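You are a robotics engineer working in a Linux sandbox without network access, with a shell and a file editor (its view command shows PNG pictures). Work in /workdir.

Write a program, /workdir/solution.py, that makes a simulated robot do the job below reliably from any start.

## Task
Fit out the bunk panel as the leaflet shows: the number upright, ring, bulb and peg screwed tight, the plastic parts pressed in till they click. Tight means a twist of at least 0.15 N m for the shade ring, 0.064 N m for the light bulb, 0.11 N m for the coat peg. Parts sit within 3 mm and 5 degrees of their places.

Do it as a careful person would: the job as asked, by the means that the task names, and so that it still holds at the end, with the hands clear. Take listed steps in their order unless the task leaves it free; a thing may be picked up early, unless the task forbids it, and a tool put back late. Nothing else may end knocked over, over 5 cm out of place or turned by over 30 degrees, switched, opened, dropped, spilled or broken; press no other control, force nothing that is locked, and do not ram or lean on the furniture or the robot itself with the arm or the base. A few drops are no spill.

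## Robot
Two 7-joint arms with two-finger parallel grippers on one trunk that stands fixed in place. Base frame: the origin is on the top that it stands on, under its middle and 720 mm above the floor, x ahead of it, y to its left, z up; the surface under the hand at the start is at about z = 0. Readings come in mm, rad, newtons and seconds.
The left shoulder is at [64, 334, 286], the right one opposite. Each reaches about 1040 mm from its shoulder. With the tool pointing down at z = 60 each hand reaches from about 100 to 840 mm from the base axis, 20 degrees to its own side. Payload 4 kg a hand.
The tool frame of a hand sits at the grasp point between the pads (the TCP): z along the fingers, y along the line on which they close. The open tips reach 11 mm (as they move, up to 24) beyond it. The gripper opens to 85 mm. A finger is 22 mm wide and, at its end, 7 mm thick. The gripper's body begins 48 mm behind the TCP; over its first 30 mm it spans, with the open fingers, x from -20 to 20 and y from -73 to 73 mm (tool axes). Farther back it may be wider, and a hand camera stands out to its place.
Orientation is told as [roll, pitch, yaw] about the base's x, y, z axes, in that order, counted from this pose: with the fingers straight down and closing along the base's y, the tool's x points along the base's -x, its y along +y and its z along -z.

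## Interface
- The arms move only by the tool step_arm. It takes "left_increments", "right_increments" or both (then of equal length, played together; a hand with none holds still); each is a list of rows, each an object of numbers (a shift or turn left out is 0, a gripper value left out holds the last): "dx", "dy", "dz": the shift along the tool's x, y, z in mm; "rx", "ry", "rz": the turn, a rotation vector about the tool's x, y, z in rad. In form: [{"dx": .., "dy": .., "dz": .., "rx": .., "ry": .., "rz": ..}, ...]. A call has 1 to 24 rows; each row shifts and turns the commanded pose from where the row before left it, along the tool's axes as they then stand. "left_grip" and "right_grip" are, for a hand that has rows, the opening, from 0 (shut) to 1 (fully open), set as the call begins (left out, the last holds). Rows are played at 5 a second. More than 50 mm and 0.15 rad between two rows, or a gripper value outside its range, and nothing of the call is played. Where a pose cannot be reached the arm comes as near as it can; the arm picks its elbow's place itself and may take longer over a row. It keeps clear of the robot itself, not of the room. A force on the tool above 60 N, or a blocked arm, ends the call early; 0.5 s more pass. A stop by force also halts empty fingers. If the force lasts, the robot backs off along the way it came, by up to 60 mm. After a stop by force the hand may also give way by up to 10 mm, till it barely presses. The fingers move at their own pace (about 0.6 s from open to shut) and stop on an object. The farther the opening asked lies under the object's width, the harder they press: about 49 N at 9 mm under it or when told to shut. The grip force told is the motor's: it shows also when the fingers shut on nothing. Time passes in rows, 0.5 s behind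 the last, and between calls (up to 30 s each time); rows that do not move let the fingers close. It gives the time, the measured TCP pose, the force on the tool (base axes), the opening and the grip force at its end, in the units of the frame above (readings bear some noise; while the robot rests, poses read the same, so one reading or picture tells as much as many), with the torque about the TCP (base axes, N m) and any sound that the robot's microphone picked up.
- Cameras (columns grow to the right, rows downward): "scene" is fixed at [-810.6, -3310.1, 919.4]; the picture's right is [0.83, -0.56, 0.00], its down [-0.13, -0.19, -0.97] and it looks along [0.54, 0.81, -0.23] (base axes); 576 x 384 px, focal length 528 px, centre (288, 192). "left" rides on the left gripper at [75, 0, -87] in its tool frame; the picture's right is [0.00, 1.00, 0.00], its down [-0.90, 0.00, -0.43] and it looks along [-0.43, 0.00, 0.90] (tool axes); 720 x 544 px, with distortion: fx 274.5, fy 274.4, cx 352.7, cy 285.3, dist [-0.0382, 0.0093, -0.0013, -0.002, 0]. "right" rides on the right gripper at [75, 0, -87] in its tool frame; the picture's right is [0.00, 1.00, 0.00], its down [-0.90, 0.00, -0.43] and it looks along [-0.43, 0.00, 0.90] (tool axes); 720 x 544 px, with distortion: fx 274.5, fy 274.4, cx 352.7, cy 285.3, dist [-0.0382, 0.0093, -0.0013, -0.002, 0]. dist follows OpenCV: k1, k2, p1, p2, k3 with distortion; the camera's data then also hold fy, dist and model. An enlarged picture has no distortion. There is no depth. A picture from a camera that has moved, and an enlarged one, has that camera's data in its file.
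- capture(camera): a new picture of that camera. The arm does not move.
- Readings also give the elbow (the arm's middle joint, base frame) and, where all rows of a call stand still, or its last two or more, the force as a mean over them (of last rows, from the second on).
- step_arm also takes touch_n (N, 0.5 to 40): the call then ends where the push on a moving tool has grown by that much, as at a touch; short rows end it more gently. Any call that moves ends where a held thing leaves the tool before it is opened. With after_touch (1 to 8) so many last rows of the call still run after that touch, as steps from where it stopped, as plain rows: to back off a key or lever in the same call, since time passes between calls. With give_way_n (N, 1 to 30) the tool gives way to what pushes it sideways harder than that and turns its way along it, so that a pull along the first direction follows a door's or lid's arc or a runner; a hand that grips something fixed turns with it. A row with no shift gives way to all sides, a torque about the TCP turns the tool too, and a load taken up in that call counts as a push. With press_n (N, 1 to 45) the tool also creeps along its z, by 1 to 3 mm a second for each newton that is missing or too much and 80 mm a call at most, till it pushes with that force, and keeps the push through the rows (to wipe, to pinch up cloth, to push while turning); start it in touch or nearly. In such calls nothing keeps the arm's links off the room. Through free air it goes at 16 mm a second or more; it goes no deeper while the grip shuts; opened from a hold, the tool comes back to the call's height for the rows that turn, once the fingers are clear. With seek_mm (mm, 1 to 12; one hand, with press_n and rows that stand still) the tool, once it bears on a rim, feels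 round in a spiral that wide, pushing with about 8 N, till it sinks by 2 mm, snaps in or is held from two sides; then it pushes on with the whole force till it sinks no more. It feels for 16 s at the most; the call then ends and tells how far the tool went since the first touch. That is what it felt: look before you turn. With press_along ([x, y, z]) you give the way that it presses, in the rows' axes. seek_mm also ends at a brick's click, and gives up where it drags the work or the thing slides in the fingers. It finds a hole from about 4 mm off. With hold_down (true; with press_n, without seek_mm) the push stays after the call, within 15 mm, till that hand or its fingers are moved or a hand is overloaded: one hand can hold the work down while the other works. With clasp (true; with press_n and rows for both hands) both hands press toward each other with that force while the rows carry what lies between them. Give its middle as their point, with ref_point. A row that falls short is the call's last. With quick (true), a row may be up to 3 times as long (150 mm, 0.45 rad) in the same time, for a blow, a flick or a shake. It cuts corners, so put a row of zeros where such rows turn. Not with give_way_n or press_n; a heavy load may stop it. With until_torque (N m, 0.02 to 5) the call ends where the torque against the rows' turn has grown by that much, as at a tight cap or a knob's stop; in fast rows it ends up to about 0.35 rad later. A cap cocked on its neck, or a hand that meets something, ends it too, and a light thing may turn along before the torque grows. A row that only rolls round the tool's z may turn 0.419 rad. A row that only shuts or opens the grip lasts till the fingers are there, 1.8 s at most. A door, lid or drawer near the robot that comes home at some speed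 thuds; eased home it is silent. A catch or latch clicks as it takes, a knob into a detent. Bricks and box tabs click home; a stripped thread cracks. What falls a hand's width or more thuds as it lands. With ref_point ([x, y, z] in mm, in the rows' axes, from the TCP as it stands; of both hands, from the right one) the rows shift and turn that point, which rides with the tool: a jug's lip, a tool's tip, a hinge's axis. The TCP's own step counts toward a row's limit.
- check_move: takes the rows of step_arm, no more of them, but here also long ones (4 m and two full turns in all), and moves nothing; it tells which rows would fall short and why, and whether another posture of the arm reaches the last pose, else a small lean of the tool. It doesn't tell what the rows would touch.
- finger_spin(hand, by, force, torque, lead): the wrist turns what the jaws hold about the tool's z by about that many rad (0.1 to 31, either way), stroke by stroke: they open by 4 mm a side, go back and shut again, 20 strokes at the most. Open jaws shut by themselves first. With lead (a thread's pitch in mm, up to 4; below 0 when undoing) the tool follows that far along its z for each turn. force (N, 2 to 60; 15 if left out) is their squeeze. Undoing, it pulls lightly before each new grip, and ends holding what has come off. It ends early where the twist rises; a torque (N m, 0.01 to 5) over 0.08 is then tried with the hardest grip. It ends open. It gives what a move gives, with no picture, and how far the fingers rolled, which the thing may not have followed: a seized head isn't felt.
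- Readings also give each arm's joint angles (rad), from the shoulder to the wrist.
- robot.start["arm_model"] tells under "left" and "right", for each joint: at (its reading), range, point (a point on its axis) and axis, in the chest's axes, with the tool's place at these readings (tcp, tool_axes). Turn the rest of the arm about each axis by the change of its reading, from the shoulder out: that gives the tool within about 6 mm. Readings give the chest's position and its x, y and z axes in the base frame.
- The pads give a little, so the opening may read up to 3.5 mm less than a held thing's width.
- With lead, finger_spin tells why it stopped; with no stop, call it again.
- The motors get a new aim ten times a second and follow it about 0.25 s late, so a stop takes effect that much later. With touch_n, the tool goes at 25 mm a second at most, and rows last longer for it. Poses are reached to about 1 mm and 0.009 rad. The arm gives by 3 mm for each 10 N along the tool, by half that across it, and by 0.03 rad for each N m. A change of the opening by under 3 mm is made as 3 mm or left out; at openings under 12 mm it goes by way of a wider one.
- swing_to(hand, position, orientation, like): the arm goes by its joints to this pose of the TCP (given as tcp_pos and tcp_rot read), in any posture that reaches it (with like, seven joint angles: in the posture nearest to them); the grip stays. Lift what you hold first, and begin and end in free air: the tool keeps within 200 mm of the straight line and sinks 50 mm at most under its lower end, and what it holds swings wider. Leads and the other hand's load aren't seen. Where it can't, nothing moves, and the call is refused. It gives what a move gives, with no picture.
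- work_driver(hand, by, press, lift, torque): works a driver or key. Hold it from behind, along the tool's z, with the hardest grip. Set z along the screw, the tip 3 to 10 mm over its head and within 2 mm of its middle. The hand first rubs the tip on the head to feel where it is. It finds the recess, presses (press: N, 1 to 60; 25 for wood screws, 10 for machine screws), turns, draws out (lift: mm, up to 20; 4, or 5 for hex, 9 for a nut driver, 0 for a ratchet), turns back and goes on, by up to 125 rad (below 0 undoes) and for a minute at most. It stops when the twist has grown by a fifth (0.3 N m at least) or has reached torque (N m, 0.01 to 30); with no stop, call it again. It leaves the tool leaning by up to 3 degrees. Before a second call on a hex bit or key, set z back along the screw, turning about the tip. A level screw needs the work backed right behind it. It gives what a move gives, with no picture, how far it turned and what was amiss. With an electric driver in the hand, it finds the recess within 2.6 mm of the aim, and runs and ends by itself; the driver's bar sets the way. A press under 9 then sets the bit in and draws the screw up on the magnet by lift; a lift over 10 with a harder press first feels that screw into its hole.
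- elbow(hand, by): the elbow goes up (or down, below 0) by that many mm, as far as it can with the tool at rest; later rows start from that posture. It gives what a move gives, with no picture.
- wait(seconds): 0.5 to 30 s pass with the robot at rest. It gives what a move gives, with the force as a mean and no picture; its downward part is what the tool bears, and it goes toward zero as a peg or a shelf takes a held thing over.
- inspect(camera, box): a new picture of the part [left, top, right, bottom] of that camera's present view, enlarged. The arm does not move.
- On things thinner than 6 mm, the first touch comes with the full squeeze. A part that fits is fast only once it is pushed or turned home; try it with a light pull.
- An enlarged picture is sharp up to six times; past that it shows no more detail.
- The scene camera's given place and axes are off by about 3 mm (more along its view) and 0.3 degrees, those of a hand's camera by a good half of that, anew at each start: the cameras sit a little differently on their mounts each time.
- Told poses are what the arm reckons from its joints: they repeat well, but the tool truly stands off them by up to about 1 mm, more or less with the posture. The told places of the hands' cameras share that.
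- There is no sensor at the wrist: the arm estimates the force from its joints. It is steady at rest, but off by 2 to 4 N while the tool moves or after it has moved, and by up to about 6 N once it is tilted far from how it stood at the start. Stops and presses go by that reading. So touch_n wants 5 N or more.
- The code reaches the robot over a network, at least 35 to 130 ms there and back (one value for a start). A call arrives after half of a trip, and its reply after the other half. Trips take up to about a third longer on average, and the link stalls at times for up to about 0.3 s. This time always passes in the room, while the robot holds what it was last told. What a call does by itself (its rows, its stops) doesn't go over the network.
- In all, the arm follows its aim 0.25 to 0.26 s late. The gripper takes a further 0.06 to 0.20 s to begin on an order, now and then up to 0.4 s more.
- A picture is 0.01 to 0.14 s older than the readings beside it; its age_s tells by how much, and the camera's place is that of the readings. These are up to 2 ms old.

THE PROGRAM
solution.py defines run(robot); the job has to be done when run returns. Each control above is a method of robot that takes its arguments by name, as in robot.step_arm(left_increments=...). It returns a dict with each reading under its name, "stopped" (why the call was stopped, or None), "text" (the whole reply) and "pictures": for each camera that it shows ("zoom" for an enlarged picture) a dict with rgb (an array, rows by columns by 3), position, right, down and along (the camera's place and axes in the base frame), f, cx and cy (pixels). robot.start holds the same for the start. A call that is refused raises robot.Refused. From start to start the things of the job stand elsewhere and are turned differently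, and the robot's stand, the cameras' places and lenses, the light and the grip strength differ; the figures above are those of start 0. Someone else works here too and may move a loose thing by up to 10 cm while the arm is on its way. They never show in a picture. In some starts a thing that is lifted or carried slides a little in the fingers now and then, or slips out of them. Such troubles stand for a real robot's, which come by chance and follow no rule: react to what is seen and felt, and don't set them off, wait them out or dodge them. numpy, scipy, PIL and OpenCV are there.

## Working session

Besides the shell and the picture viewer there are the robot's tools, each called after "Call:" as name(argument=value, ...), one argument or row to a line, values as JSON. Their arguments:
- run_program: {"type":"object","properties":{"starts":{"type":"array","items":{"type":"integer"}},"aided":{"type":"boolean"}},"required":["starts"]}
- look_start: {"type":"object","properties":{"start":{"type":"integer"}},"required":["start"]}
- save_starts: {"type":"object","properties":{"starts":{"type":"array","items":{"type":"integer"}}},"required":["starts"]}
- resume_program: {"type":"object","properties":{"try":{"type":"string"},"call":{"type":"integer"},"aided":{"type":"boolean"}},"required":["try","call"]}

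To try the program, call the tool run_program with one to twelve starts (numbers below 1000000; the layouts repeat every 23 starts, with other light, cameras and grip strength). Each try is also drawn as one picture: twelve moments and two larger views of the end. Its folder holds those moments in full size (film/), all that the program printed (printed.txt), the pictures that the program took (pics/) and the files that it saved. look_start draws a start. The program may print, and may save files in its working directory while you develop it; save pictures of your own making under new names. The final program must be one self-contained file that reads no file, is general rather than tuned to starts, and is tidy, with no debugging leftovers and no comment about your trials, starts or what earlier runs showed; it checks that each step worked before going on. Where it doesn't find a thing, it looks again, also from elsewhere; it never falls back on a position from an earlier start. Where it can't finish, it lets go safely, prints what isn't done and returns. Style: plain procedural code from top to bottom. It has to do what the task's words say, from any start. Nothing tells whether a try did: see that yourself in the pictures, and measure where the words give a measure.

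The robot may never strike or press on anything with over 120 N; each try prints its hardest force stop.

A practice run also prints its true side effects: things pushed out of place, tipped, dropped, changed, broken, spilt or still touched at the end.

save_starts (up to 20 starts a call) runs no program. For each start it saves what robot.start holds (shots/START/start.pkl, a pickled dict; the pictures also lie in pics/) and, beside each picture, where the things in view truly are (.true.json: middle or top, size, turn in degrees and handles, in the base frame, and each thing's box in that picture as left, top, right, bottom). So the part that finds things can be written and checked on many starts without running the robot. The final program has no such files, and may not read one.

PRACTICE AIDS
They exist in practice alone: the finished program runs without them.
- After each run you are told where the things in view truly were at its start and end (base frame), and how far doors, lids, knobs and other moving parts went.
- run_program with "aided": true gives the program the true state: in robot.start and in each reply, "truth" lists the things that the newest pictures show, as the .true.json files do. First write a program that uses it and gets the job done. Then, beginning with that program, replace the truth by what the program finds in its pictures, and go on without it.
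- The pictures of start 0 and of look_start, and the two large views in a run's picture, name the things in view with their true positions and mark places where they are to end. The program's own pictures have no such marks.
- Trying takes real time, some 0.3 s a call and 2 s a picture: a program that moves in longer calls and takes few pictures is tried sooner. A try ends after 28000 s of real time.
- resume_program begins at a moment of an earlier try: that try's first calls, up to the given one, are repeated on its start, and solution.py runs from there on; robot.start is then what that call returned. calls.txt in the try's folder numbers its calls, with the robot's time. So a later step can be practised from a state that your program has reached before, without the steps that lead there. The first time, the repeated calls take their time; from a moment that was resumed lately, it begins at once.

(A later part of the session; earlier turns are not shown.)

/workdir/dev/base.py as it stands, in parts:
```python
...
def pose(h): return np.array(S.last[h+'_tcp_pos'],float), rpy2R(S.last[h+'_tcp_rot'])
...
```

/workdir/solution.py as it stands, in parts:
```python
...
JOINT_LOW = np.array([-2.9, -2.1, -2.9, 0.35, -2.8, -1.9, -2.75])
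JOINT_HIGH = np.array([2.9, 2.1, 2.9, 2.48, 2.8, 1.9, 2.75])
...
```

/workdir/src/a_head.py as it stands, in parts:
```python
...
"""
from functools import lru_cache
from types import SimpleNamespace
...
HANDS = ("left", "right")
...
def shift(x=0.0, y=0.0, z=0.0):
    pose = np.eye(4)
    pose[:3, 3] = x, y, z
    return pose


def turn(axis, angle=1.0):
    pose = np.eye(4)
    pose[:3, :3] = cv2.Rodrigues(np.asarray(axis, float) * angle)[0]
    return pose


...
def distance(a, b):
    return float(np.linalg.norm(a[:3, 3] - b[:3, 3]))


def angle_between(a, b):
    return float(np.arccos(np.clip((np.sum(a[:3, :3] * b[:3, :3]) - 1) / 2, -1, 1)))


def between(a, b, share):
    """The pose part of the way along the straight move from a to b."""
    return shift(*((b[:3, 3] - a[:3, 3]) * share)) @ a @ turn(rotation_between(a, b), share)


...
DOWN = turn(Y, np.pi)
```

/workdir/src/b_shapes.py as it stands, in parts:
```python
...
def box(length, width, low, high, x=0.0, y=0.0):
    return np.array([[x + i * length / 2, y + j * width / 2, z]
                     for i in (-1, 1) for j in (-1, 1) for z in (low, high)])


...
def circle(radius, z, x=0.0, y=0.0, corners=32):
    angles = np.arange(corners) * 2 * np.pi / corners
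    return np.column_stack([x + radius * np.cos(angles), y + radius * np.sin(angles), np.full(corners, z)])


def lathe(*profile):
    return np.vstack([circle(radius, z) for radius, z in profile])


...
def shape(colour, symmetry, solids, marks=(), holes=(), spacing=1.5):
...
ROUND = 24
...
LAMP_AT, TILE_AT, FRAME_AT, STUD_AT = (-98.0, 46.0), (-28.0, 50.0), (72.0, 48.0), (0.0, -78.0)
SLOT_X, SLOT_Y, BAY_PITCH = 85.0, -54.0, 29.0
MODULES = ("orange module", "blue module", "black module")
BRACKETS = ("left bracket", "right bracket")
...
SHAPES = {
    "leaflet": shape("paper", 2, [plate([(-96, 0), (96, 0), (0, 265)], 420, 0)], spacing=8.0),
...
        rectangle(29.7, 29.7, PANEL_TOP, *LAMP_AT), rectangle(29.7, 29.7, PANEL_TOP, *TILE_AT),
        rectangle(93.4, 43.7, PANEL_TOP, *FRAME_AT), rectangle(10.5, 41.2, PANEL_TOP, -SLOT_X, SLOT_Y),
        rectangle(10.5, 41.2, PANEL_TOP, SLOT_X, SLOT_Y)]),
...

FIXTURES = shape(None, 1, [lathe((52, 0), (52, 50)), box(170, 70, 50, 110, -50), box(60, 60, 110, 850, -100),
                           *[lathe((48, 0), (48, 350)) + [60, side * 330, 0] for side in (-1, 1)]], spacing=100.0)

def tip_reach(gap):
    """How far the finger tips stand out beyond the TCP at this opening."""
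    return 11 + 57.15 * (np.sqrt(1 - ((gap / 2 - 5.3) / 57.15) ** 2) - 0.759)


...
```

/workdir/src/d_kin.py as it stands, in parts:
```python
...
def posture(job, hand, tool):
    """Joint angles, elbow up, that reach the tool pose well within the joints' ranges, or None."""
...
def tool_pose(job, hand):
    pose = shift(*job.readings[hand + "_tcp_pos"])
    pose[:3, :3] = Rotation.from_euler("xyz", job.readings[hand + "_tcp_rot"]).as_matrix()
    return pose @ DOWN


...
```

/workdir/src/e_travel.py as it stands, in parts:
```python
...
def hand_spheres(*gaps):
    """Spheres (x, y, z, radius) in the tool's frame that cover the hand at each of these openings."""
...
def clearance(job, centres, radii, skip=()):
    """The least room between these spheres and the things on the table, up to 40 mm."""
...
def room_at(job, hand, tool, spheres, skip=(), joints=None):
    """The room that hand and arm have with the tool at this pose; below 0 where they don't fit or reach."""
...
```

View /workdir/v/a.png

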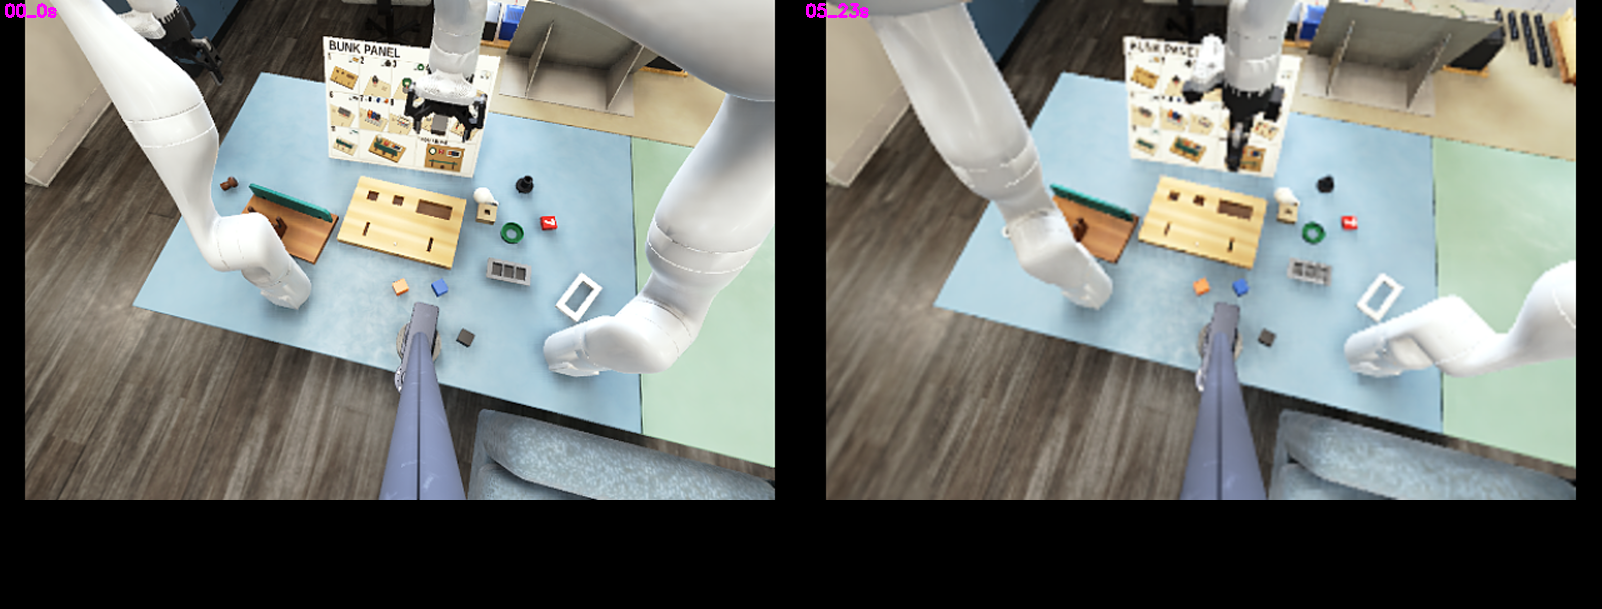

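```bash
cd /workdir; python3 - <<'E'
s=open('src/b_shapes.py').read()
i=s.index('FIXTURES ='); j=s.index('def tip_reach')
s=s[:i]+'''MAST = [lathe((51, 0), (51, 55)), box(90, 76, 50, 90), box(210, 58, 85, 110, -31),
        np.vstack([circle(18, 105), circle(30, 780, -170)])]
COLUMNS = [lathe(*profile) + [60, y, 0] for y in (-330, 330) for profile in (((48, 0), (48, 200)), ((50, 170), (85, 250), (85, 340)))]
FIXTURES = shape(None, 1, MAST + COLUMNS, spacing=100.0)


'''+s[j:]
open('src/b_shapes.py','w').write(s)
E
cat > src/g_plan.py <<'E'


# ---------------------------------------------------------------- choosing grips

def sides(count, width, first=0.0, skew=0.0):
    """Frames whose y is a line on which the fingers can close, each with the part's width there."""
    return [(turn(Z, first + 2 * np.pi * i / count) @ turn(X, skew), width) for i in range(count)]


def gripping(point, depth, tips, fitting_sides, other_sides=(), leans=(0,)):
    """How a part is held.

    The pads bear round `point`, with their tips up to `depth` past it. To be fitted, the part is
    held from above at one of these leans, with the tips at the height `tips`.
    """
    return SimpleNamespace(point=point, depth=depth, tips=tips, sides=fitting_sides, leans=np.radians(leans),
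                           all_sides=[*fitting_sides, *other_sides])


QUARTER = np.pi / 2
PLATE_LEANS = (0, -15, 15, -30, 30)
GRIPPING = {
    "holder": gripping((0, 0, 36), 10, 26, sides(ROUND, 26)),
    "shade": gripping((0, 0, 12.5), 9, 4, sides(ROUND, 58.4)),
    "ring": gripping((0, 0, 13), 9, 13.5, sides(ROUND, 36.6)),
    "bulb": gripping((0, 0, 53.5), 14, 33, sides(ROUND, 45), sides(ROUND, 45, skew=0.5) + sides(ROUND, 45, skew=-0.5)),
    "frame": gripping((0, 0, 15.5), 7, 11.5, sides(2, 54)),
    **{name: gripping((0, 0, 15), 8, 19, sides(2, 32), sides(2, 24, QUARTER) + sides(2, 30, skew=QUARTER)
                      + sides(2, 30, skew=-QUARTER)) for name in MODULES},
    "cover": gripping((0, 0, 7), 4, 4, sides(2, 58)),
    "peg": gripping((0, 0, 32), 9, 23, sides(ROUND, 30)),
    "tile": gripping((0, 0, 17.5), 7, 14.5, sides(4, 36)),
    **{name: gripping((0, 2, 55), 10, 46, sides(2, 9, QUARTER), leans=PLATE_LEANS) for name in BRACKETS},
    "ledge": gripping((0, 0, 57), 10, 48, sides(2, 9), leans=PLATE_LEANS),
}


def seating(at, z, entry, turns, short=0.0):
    """Where a part sits on the panel, in all its ways round.

    It first meets its seat at `entry` above that, and the fingers can bring it to `short` above it.
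    """
    poses = [shift(*at, z) @ turn(Z, 2 * np.pi * i / turns) for i in range(turns)]
    return SimpleNamespace(poses=poses, entry=entry, short=short)


SEATS = {
    "holder": seating(LAMP_AT, 12, 14, 4),
    "shade": seating(LAMP_AT, 34, 26, ROUND),
    "ring": seating(LAMP_AT, 36.5, 23.5, ROUND),
    "bulb": seating(LAMP_AT, 42, 18, ROUND),
    "frame": seating(FRAME_AT, 12, 14, 2, short=4.5),
    **{name: seating((FRAME_AT[0] + i * BAY_PITCH, FRAME_AT[1]), 14, 15, 2) for i, name in enumerate(MODULES, -1)},
    "cover": seating(FRAME_AT, 26, 18, 2),
    "peg": seating(STUD_AT, 26, 10, ROUND),
    "tile": seating(TILE_AT, 14, 12, 1),
    **{name: seating((side * SLOT_X, SLOT_Y), 11, 15, 1) for side, name in zip((-1, 1), BRACKETS)},
    "ledge": seating((0, SLOT_Y + 18), 26, 56, 2),
}
STEEPEST = np.radians(61)
APPROACH = 65.0


def tilt(pose):
    return np.arccos(np.clip(pose[2, 2], -1, 1))


def lean_of(tool):
    return np.pi - tilt(tool)


def base_pose(job, base):
    return np.eye(4) if base is None else job.places[base]


def grip_pose(point, side, lean, depth, width):
    """The tool's pose in the part's frame."""
    return shift(*point) @ side @ turn(Y, lean) @ DOWN @ shift(z=depth - tip_reach(width))


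def awkwardness(job, hand, tool, gaps, name):
    """How tight a squeeze it is to bring the tool here along its z; infinite where it can't be done."""
    spheres, back = hand_spheres(*(round(gap) for gap in gaps)), tool @ shift(z=-APPROACH)
    room = room_at(job, hand, tool, spheres, [name])
    if room < 1.5 or room_at(job, hand, back, spheres, [name]) < 8:
        return np.inf
    joints, before = posture(job, hand, tool), posture(job, hand, back)
    if np.abs(joints - before).max() > 1.2 or room_at(job, hand, between(tool, back, 0.4), spheres, [name]) < 2:
        return np.inf
    strain = np.maximum(0, np.maximum(JOINT_LOW + 0.35 - joints, joints - JOINT_HIGH + 0.35)).sum()
    return 8 / (room + 1) + 2 * strain + 0.15 * abs(joints[6])


def taking(job, name, pose, hand, grip, width):
    """One way to take a part, with its cost."""
    tool = pose @ grip
    cost, opening = min((awkwardness(job, hand, tool, (width, width + spare), name) + 9 / spare - 0.5, width + spare)
                        for spare in (18, 9))
    here, there = tool_pose(job, hand), tool @ shift(z=-APPROACH)
    cost += min(1.5, distance(here, there) / 100 + 2 * angle_between(here, there))
    return SimpleNamespace(hand=hand, grip=grip, width=width, opening=opening, cost=cost)


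def bound_for(plan, base, seat, cost):
    return SimpleNamespace(**{**vars(plan), "base": base, "seat": seat, "cost": cost})


def plan_fitting(job, name, pose):
    """The best way to take an upright part from this pose straight to its seat, or None."""
    how, plans, seatings = GRIPPING[name], [], {}
    for hand, (side, width), lean in product(HANDS, how.sides, how.leans) if tilt(pose) < 0.2 else ():
        grip = grip_pose(how.point, side, lean, how.point[2] - how.tips, width)
        plan = taking(job, name, pose, hand, grip, width)
        for seat in SEATS[name].poses if plan.cost < np.inf else ():
            tool = shift(z=SEATS[name].short) @ job.places["panel"] @ seat @ grip
            key = hand, lean, *np.rint(tool[:2, 0] * 20)
            if key not in seatings:
                seatings[key] = awkwardness(job, hand, tool, (width, width + 9), name)
            cost = plan.cost + seatings[key] + 0.1 * angle_between(tool, pose @ grip) + 7 * abs(lean)
            plans.append(bound_for(plan, "panel", seat, cost))
    return min((plan for plan in plans if plan.cost < np.inf), key=lambda plan: plan.cost, default=None)


def staging_places(job, name, pose, rest):
    """Where a part could be set down in this rest: the name of a base and a pose on it, the nearest first."""
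    yaws = [turn(Z, yaw) for yaw in np.radians(np.arange(0, 360, 30))]
    if name == "bulb" and tilt(rest) < 0.1:
        return [("stand", yaw @ rest) for yaw in yaws if "stand" in job.places]
    goal, reach = (job.places["panel"] @ SEATS[name].poses[0])[:2, 3], SHAPES[name].radius + 25
    spots = [spot for spot in job.spots if clearance(job, np.array([[*spot, 15]]), np.array([reach]), [name]) > 0]
    spots.sort(key=lambda spot: np.linalg.norm(spot - pose[:2, 3]) + 0.7 * np.linalg.norm(spot - goal))
    return [(None, shift(*spot) @ yaw @ rest) for spot in spots[:40] for yaw in yaws]


def takings(job, name, pose):
    """All the ways in which a part at this pose can be taken."""
    how, plans = GRIPPING[name], []
    for rank, (side, width) in enumerate(how.all_sides):
        for hand, lean in product(HANDS, np.radians(np.arange(-180, 180, 15))):
            tool = pose @ grip_pose(how.point, side, lean, 0, width)
            if abs(tool[2, 1]) > 0.13 or lean_of(tool) > STEEPEST or posture(job, hand, tool) is None:
                continue
            for share in (1, 0.7, 0.4, 0):
                plan = taking(job, name, pose, hand, grip_pose(how.point, side, lean, how.depth * share, width), width)
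                plan.cost += 1.5 * (1 - share) + lean_of(tool) ** 2 + (rank >= len(how.sides))
                plans.append(plan)
    return [plan for plan in plans if plan.cost < np.inf]


def stagings(job, name, pose, plans, rest):
    """Ways to take a part by one of these plans and set it down in this rest, roughly the best first."""
    turns = SHAPES[name].symmetry if tilt(rest) > 0.1 else 1
    twins = [turn(Z, 2 * np.pi * i / turns) for i in range(turns)]
    options = [(plan.cost + lean_of(rest @ twin @ plan.grip) ** 2 + 3 * abs((rest @ twin @ plan.grip)[2, 1]), plan, twin)
               for plan in plans for twin in twins if lean_of(rest @ twin @ plan.grip) < STEEPEST]
    places = staging_places(job, name, pose, rest)
    ways = [(cost + k / 60, i, k) for i, (cost, _, _) in enumerate(options) for k in range(len(places))]
    for cost, i, k in sorted(ways)[:20000]:
        (_, plan, twin), (base, seat) = options[i], places[k]
        tool = base_pose(job, base) @ seat @ twin @ plan.grip
        cost += awkwardness(job, plan.hand, tool, (plan.width, plan.width + 18), name)
        if cost < np.inf:
            yield bound_for(plan, base, seat @ twin, cost)


def plan_staging(job, name, pose):
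    """A way to stand a part where it can be taken for fitting, or else to lay it where it can be stood up."""
    plans = takings(job, name, pose)
    for rest in sorted((rest for rest in SHAPES[name].rests if tilt(rest) < tilt(pose) + 0.3), key=tilt):
        ways, tried = stagings(job, name, pose, plans, rest), set()
        for _ in range(6):
            for plan in sorted(islice(ways, 40), key=lambda plan: plan.cost):
                goal = base_pose(job, plan.base) @ plan.seat
                key = tuple(np.rint(np.r_[goal[:2, 3] / 10, goal[:2, 2] * 5, goal[:2, 0] * 5 * (SHAPES[name].symmetry < 4)]))
                if key not in tried and len(tried) < 25 and leads_on(job, name, pose, goal):
                    return plan
                tried.add(key)
    return None


def leads_on(job, name, pose, goal):
    """Whether a part at `goal` is a step nearer to being fitted than at `pose`."""
    if tilt(goal) < 0.1:
        return plan_fitting(job, name, goal) is not None
    if tilt(goal) < tilt(pose) - 0.3:
        return True
    upright = min(SHAPES[name].rests, key=tilt)
    plans = [plan for plan in takings(job, name, goal) if plan.cost < 5]
    return next(stagings(job, name, goal, plans, upright), None) is not None
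E
sed -i 's/^from functools import lru_cache/from functools import lru_cache\nfrom itertools import islice, product/' src/a_head.py
export OMP_NUM_THREADS=1 OPENBLAS_NUM_THREADS=1; (python3 dev/t_plan.py 23 24 27 29 30 33 25 & python3 dev/t_plan.py 35 36 38 42 44 45 41; wait)
```

```text
35 55 True 5s holder:L3 shade:r45/45>L3 ring:L4 bulb:r11/60>R3 frame:R5 orange:r30/60>R5 blue m:r30/60>R5 black :r30/60>L4 cover:L5 peg:l37/45>L2 tile:R5 left b:R2 right :R3 ledge:R3
23 54 True 5s holder:R3 shade:R3 ring:R4 bulb:l11/11!>r26/45>R3 frame:R5 orange:r30/60>R4 blue m:r30/60>R4 black :r45/45>R5 cover:r15/15>R5 peg:l37/45>L2 tile:r15/15>R5 left b:R3 right :L3 ledge:L3
36 55 True 7s holder:R3 shade:r15/15>R3 ring:R4 bulb:R3 frame:r45/45>R6 orange:r30/60>R4 blue m:l15/15!>l30/60>R5 black :r30/30!>r30/60>R5 cover:R5 peg:r22/60>L2 tile:R5 left b:R3 right :R5 ledge:L3
24 51 True 8s holder:R3 shade:R3 ring:L4 bulb:r26/45>R3 frame:l15/15>R5 orange:r30/60>R4 blue m:r30/60>R4 black :r0/0!>l30/60>R4 cover:l15/15>R5 peg:l37/45>L3 tile:R5 left b:L3 right :l15/15>L3 ledge:L3
38 51 True 6s holder:R3 shade:R3 ring:R4 bulb:r41/30>R3 frame:l30/30>R5 orange:l0/0!>r30/60>L3 blue m:l15/15!>r30/60>L3 black :r30/60>L4 cover:R5 peg:l22/60>L2 tile:R5 left b:R2 right :R3 ledge:R3
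27 56 True 9s holder:R3 shade:R3 ring:FAIL bulb:l26/45>R3 frame:L5 orange:l30/60>L4 blue m:l30/60>L4 black :l0/0!>r30/60>L4(3s) cover:r30/30>L5 peg:l37/45>L3 tile:R5 left b:L3 right :L3 ledge:L3
42 57 True 9s holder:R3 shade:l15/15>L3 ring:L4 bulb:l21/52>R3 frame:L5 orange:l60/30>L4 blue m:r30/60>L4 black :r0/0!>r30/60>R4 cover:L5 peg:l23/23!>l52/30>L3 tile:L5 left b:L5 right :L5 ledge:L3
29 50 True 7s holder:L3 shade:R3 ring:r30/30>L4 bulb:r11/60>R3 frame:r30/30>R5 orange:r30/60>R5 blue m:r60/30!>r15/15!>l60/30>R4 black :r30/60>R5 cover:r30/30>R6 peg:l22/60>L3 tile:L5 left b:R3 right :R5 ledge:R3
44 50 True 8s holder:R3 shade:R3 ring:L5 bulb:l21/52>R3 frame:L5 orange:r15/15!>l30/60>L4(4s) blue m:l30/60>L4 black :l0/0!>r60/30>L4 cover:r30/30>L5 peg:l22/60>L3 tile:L5 left b:L5 right :L7 ledge:R4
30 56 True 13s holder:R3 shade:R3 ring:l15/15>L5 bulb:r4/4!>r26/45>L3(3s) frame:FAIL orange:l30/60>R4 blue m:l30/30!>r30/60>L4 black :l30/30!>l30/60>L4 cover:L5 peg:l37/45>R2 tile:L5 left b:L5 right :L4 ledge:L4
45 77 True 10s holder:R3 shade:L3 ring:L4 bulb:R2 frame:L6 orange:r30/60>R4 blue m:r60/30>L4 black :r30/60!>l60/30!>l30/60>L4(5s) cover:l0/0>L5 peg:l38/38!>r22/60>L3 tile:R5 left b:L5 right :L5 ledge:L3
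33 48 True 7s holder:r45/45>L3 shade:R3 ring:R4 bulb:r26/45>R3 frame:R5 orange:r30/60>R4 blue m:r30/60>R5 black :l15/15!>r30/60>R5 cover:R7 peg:l8/8!>l22/60>L2 tile:R5 left b:R3 right :R5 ledge:L3
41 40 True 7s holder:L3 shade:L3 ring:L5 bulb:r38/60>L3 frame:L5 orange:l30/60>R4 blue m:r0/0!>r30/60>R4 black :r45/45>R4 cover:L5 peg:l37/45>R3 tile:L5 left b:L5 right :L3 ledge:L3
25 56 True 12s holder:l30/30>R3 shade:R3 ring:FAIL bulb:l26/45>R3 frame:L5 orange:l45/45>L4 blue m:l30/60>L4 black :l45/45>L4 cover:L5 peg:l38/38!>l37/45>R2 tile:l30/30>R5 left b:l15/15>L3 right :L5 ledge:L4
```

```bash
cd /workdir; ls; wc -l src/*.py
```

```text
dev
pics
runs
shots
solution.py
src
start0
summ.py
summ.txt
v
   80 src/a_head.py
  156 src/b_shapes.py
  177 src/c_vision.py
  170 src/c_wfind.py
  122 src/d_kin.py
  133 src/e_travel.py
  191 src/f_look.py
  189 src/g_plan.py
 1218 total
```

```bash
cd /workdir; cat src/a_head.py src/b_shapes.py
```

```text
"""Fit out the bunk panel as the leaflet shows.

Lengths are in mm and angles in rad. A pose is a 4 x 4 matrix in the base frame.
Each part is modelled by convex solids and is found by matching that model to pictures from the
hand cameras. A part is stood upright where needed, taken from above and measured in the fingers
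before it is pressed or screwed home.
"""
from functools import lru_cache
from itertools import islice, product
from types import SimpleNamespace

import cv2
import numpy as np
from scipy.optimize import least_squares
from scipy.spatial import ConvexHull
from scipy.spatial.transform import Rotation

X, Y, Z = np.eye(3)
HANDS = ("left", "right")


class Trouble(Exception):
    """A step did not go as planned."""


# ---------------------------------------------------------------- poses

def shift(x=0.0, y=0.0, z=0.0):
    pose = np.eye(4)
    pose[:3, 3] = x, y, z
    return pose


def turn(axis, angle=1.0):
    pose = np.eye(4)
    pose[:3, :3] = cv2.Rodrigues(np.asarray(axis, float) * angle)[0]
    return pose


def inverse(pose):
    return np.linalg.inv(pose)


def apply(pose, points):
    return np.asarray(points, float) @ pose[:3, :3].T + pose[:3, 3]


def unit(vector):
    return vector / np.maximum(np.linalg.norm(vector, axis=-1, keepdims=True), 1e-9)


def rotation_between(a, b):
    """The rotation vector, in the axes of a, that turns pose a into pose b."""
    return Rotation.from_matrix(a[:3, :3].T @ b[:3, :3]).as_rotvec()


def distance(a, b):
    return float(np.linalg.norm(a[:3, 3] - b[:3, 3]))


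def angle_between(a, b):
    return float(np.arccos(np.clip((np.sum(a[:3, :3] * b[:3, :3]) - 1) / 2, -1, 1)))


def between(a, b, share):
    """The pose part of the way along the straight move from a to b."""
    return shift(*((b[:3, 3] - a[:3, 3]) * share)) @ a @ turn(rotation_between(a, b), share)


def wrap(angle):
    return (angle + np.pi) % (2 * np.pi) - np.pi


def nudge(step):
    """A pose from a shift and a rotation vector."""
    return shift(*step[:3]) @ turn(step[3:])


DOWN = turn(Y, np.pi)


# ---------------------------------------------------------------- shapes

def box(length, width, low, high, x=0.0, y=0.0):
    return np.array([[x + i * length / 2, y + j * width / 2, z]
                     for i in (-1, 1) for j in (-1, 1) for z in (low, high)])


def plug(length, width, high):
    """A box with a lead-in chamfer at its foot."""
    return np.vstack([box(length, width, 1.5, high), box(length - 3, width - 3, 0, 1.5)])


def circle(radius, z, x=0.0, y=0.0, corners=32):
    angles = np.arange(corners) * 2 * np.pi / corners
    return np.column_stack([x + radius * np.cos(angles), y + radius * np.sin(angles), np.full(corners, z)])


def lathe(*profile):
    return np.vstack([circle(radius, z) for radius, z in profile])


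def rectangle(length, width, z, x=0.0, y=0.0):
    return box(length, width, z, z, x, y)[[0, 4, 6, 2]]


def plate(outline, thickness, across):
    """An upright plate from its outline; it is thin along the axis numbered `across`."""
    return np.vstack([np.insert(np.array(outline, float), across, side * thickness / 2, axis=1) for side in (-1, 1)])


def solid(points):
    hull = ConvexHull(points)
    return SimpleNamespace(points=hull.points[hull.vertices], planes=np.unique(hull.equations.round(5), axis=0))


def creases(points):
    """The edges of a convex solid: both ends and the normals of both faces."""
    hull = ConvexHull(points)
    normals = hull.equations[:, :3]
    for i, neighbours in enumerate(hull.neighbors):
        for corner, j in enumerate(neighbours):
            if i < j and normals[i] @ normals[j] < 0.9999:
                yield *hull.points[np.delete(hull.simplices[i], corner)], normals[i], normals[j]


def lying(corners, middle, axis, angle):
    """A body turned over by this angle, resting on the level with its middle over the origin."""
    pose = turn(axis, angle)
    x, y, _ = apply(pose, middle)
    return shift(-x, -y, -apply(pose, corners)[:, 2].min()) @ pose


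def stable_rests(corners, middle, symmetry):
    """The ways in which a body can lie on a level top."""
    angles, rests = np.radians(np.arange(360)), []
    for axis in (Y,) if symmetry >= 4 else (Y, X):
        ups = Rotation.from_rotvec(-angles[:, None] * axis).apply(Z)
        height = ((middle - corners) @ ups.T).max(axis=0)
        lowest = np.all([height <= np.roll(height, i) for i in range(-10, 11)], axis=0)
        for i in np.flatnonzero(lowest):
            if (symmetry == 1 or i <= 180) and (axis is Y or i % 180):
                rests.append(lying(corners, middle, axis, angles[i]))
    return rests


def shape(colour, symmetry, solids, marks=(), holes=(), spacing=1.5):
    """A model from convex solids, with outlines of marks and holes on its level faces.

    `symmetry` tells how many times in a full turn about its z it looks the same.
    """
    edges = [edge for points in solids for edge in creases(points)]
    for line in (*marks, *holes):
        normal = Z if line[0, 2] > 0 else -Z
        edges += [(a, b, normal, normal) for a, b in zip(line, np.roll(line, 1, axis=0))]
    samples = []
    for a, b, first, second in edges:
        count = max(1, int(np.linalg.norm(b - a) / spacing) - 1)
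        samples += [(a + (b - a) * t, unit(b - a), first, second) for t in np.arange(1, count + 1) / (count + 1)]
    corners = np.vstack(solids)
    middle = np.average([points.mean(axis=0) for points in solids], axis=0,
                        weights=[ConvexHull(points).volume for points in solids])
    return SimpleNamespace(colour=colour, symmetry=symmetry, solids=[solid(points) for points in solids],
                           holes=list(holes), edges=np.array(samples), corners=corners, middle=middle,
                           radius=np.linalg.norm(corners - middle, axis=1).max(),
                           rests=stable_rests(corners, middle, symmetry))


ROUND = 24
PANEL_TOP = 26.0
LAMP_AT, TILE_AT, FRAME_AT, STUD_AT = (-98.0, 46.0), (-28.0, 50.0), (72.0, 48.0), (0.0, -78.0)
SLOT_X, SLOT_Y, BAY_PITCH = 85.0, -54.0, 29.0
MODULES = ("orange module", "blue module", "black module")
BRACKETS = ("left bracket", "right bracket")

MODULE_BODY = np.vstack([box(24, 32, 1.5, 28.5), box(21, 29, 0, 30)])
END_FOR_END = shift(z=30) @ turn(Y, np.pi)
GLOBE = [(22.5 * np.cos(a), 53.5 + 22.5 * np.sin(a)) for a in np.radians(np.arange(-78, 79, 13))]
SEVEN = np.array([[-9.4, 12.4, 23], [9.5, 12.4, 23], [9.5, 8.1, 23], [0.5, -12.6, 23], [-5.6, -12.6, 23],
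                  [3.2, 7.4, 23], [-9.4, 7.4, 23]])
BRACKET = shape("brown", 1, [
    plug(9, 40, 15),
    plate([(-30, 15), (13, 15), (13, 71), (3, 71), (-30, 27)], 9, 0),
    plate([(13, 15), (23, 15), (23, 43), (13, 43)], 9, 0),
    plate([(23, 15), (34, 15), (34, 71), (23, 71)], 9, 0)])

SHAPES = {
    "leaflet": shape("paper", 2, [plate([(-96, 0), (96, 0), (0, 265)], 420, 0)], spacing=8.0),
    "panel": shape("pine", 1, [box(300, 200, 0, PANEL_TOP), lathe((3, 26), (3, 36)) + [*STUD_AT, 0]], spacing=3.0, holes=[
        rectangle(29.7, 29.7, PANEL_TOP, *LAMP_AT), rectangle(29.7, 29.7, PANEL_TOP, *TILE_AT),
        rectangle(93.4, 43.7, PANEL_TOP, *FRAME_AT), rectangle(10.5, 41.2, PANEL_TOP, -SLOT_X, SLOT_Y),
        rectangle(10.5, 41.2, PANEL_TOP, SLOT_X, SLOT_Y)]),
    "block": shape("tan", 2, [box(244, 144, 0, 18)], spacing=4.0),
    "ledge": shape("teal", 2, [
        plate([(-115, 28), (115, 28), (115, 58), (105, 68), (-105, 68), (-115, 58)], 9, 1),
        box(160, 9, 0, 28), box(25, 9, 0, 28, -102.5), box(25, 9, 0, 28, 102.5)], spacing=3.0),
    **{name: BRACKET for name in BRACKETS},
    "cover": shape("white", 2, [box(114, 58, 0, 12)], holes=[rectangle(83.5, 33.5, 12)], spacing=2.0),
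    "frame": shape("grey", 2, [plug(93, 43, 14), box(108, 54, 14, 17)], spacing=2.0,
                   holes=[rectangle(24.7, 32.7, 17, i * BAY_PITCH) for i in (-1, 0, 1)]),
    "shade": shape("green", ROUND, [lathe((27.3, 0), (29.3, 13))], marks=[circle(13.5, 0)],
                   holes=[circle(13.5, 2.5)]),
    "tile": shape("red", 4, [plug(29, 29, 12), box(36, 36, 12, 23)]),
    "holder": shape("black", 4, [plug(29, 29, 14), lathe((24, 14), (24, 21), (23, 22)),
                                 lathe((13, 22), (13, 46.8), (11.8, 48))], marks=[circle(9, 48)]),
    **{name: shape(name.split()[0], 2, [MODULE_BODY]) for name in MODULES},
    "stand": shape("pine", 4, [box(48, 48, 0, 22)], holes=[rectangle(15.4, 15.4, 22)]),
    "bulb": shape("white", ROUND, [lathe((3.5, 0), (6.6, 3), (6.6, 20.5)), lathe((8.3, 20.5), (17.7, 42)),
                                   lathe(*GLOBE, (0.5, 76))], spacing=3.0),
    "ring": shape("white", ROUND, [lathe((18.2, 0), (18.2, 22))], holes=[circle(13.3, 22)]),
    "peg": shape("brown", ROUND, [lathe((11, 0), (11, 14), (8.3, 23)),
                                  lathe((8.3, 23), (15, 27), (15, 37), (12, 40))]),
}
SHAPES["bulb"].rests = [shift(z=4)] + [lying(SHAPES["bulb"].corners, SHAPES["bulb"].middle, Y, np.radians(angle))
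                                       for angle in (71, 98)]
for fixed in ("leaflet", "panel", "block", "stand"):
    SHAPES[fixed].rests = [np.eye(4)]

MAST = [lathe((51, 0), (51, 55)), box(90, 76, 50, 90), box(210, 58, 85, 110, -31),
        np.vstack([circle(18, 105), circle(30, 780, -170)])]
COLUMNS = [lathe(*profile) + [60, y, 0] for y in (-330, 330) for profile in (((48, 0), (48, 200)), ((50, 170), (85, 250), (85, 340)))]
FIXTURES = shape(None, 1, MAST + COLUMNS, spacing=100.0)


def tip_reach(gap):
    """How far the finger tips stand out beyond the TCP at this opening."""
    return 11 + 57.15 * (np.sqrt(1 - ((gap / 2 - 5.3) / 57.15) ** 2) - 0.759)


def gripper_solids(gap):
    """The pads, fingers, links and palm in the tool's frame."""
    tip, half = tip_reach(gap), gap / 2
    right = [box(22, 7.5, tip - 38, tip, 0, half + 3.5), box(15, 8, tip - 45, tip - 6, 0, half + 11),
             np.vstack([box(40, 38, tip - 48, tip - 40, 0, half + 15), box(40, 66, -76, -75, 0, 38)])]
    return [solid(points * [1, side, 1]) for points in right for side in (-1, 1)] + [solid(box(32, 64, -76, -49))]
```

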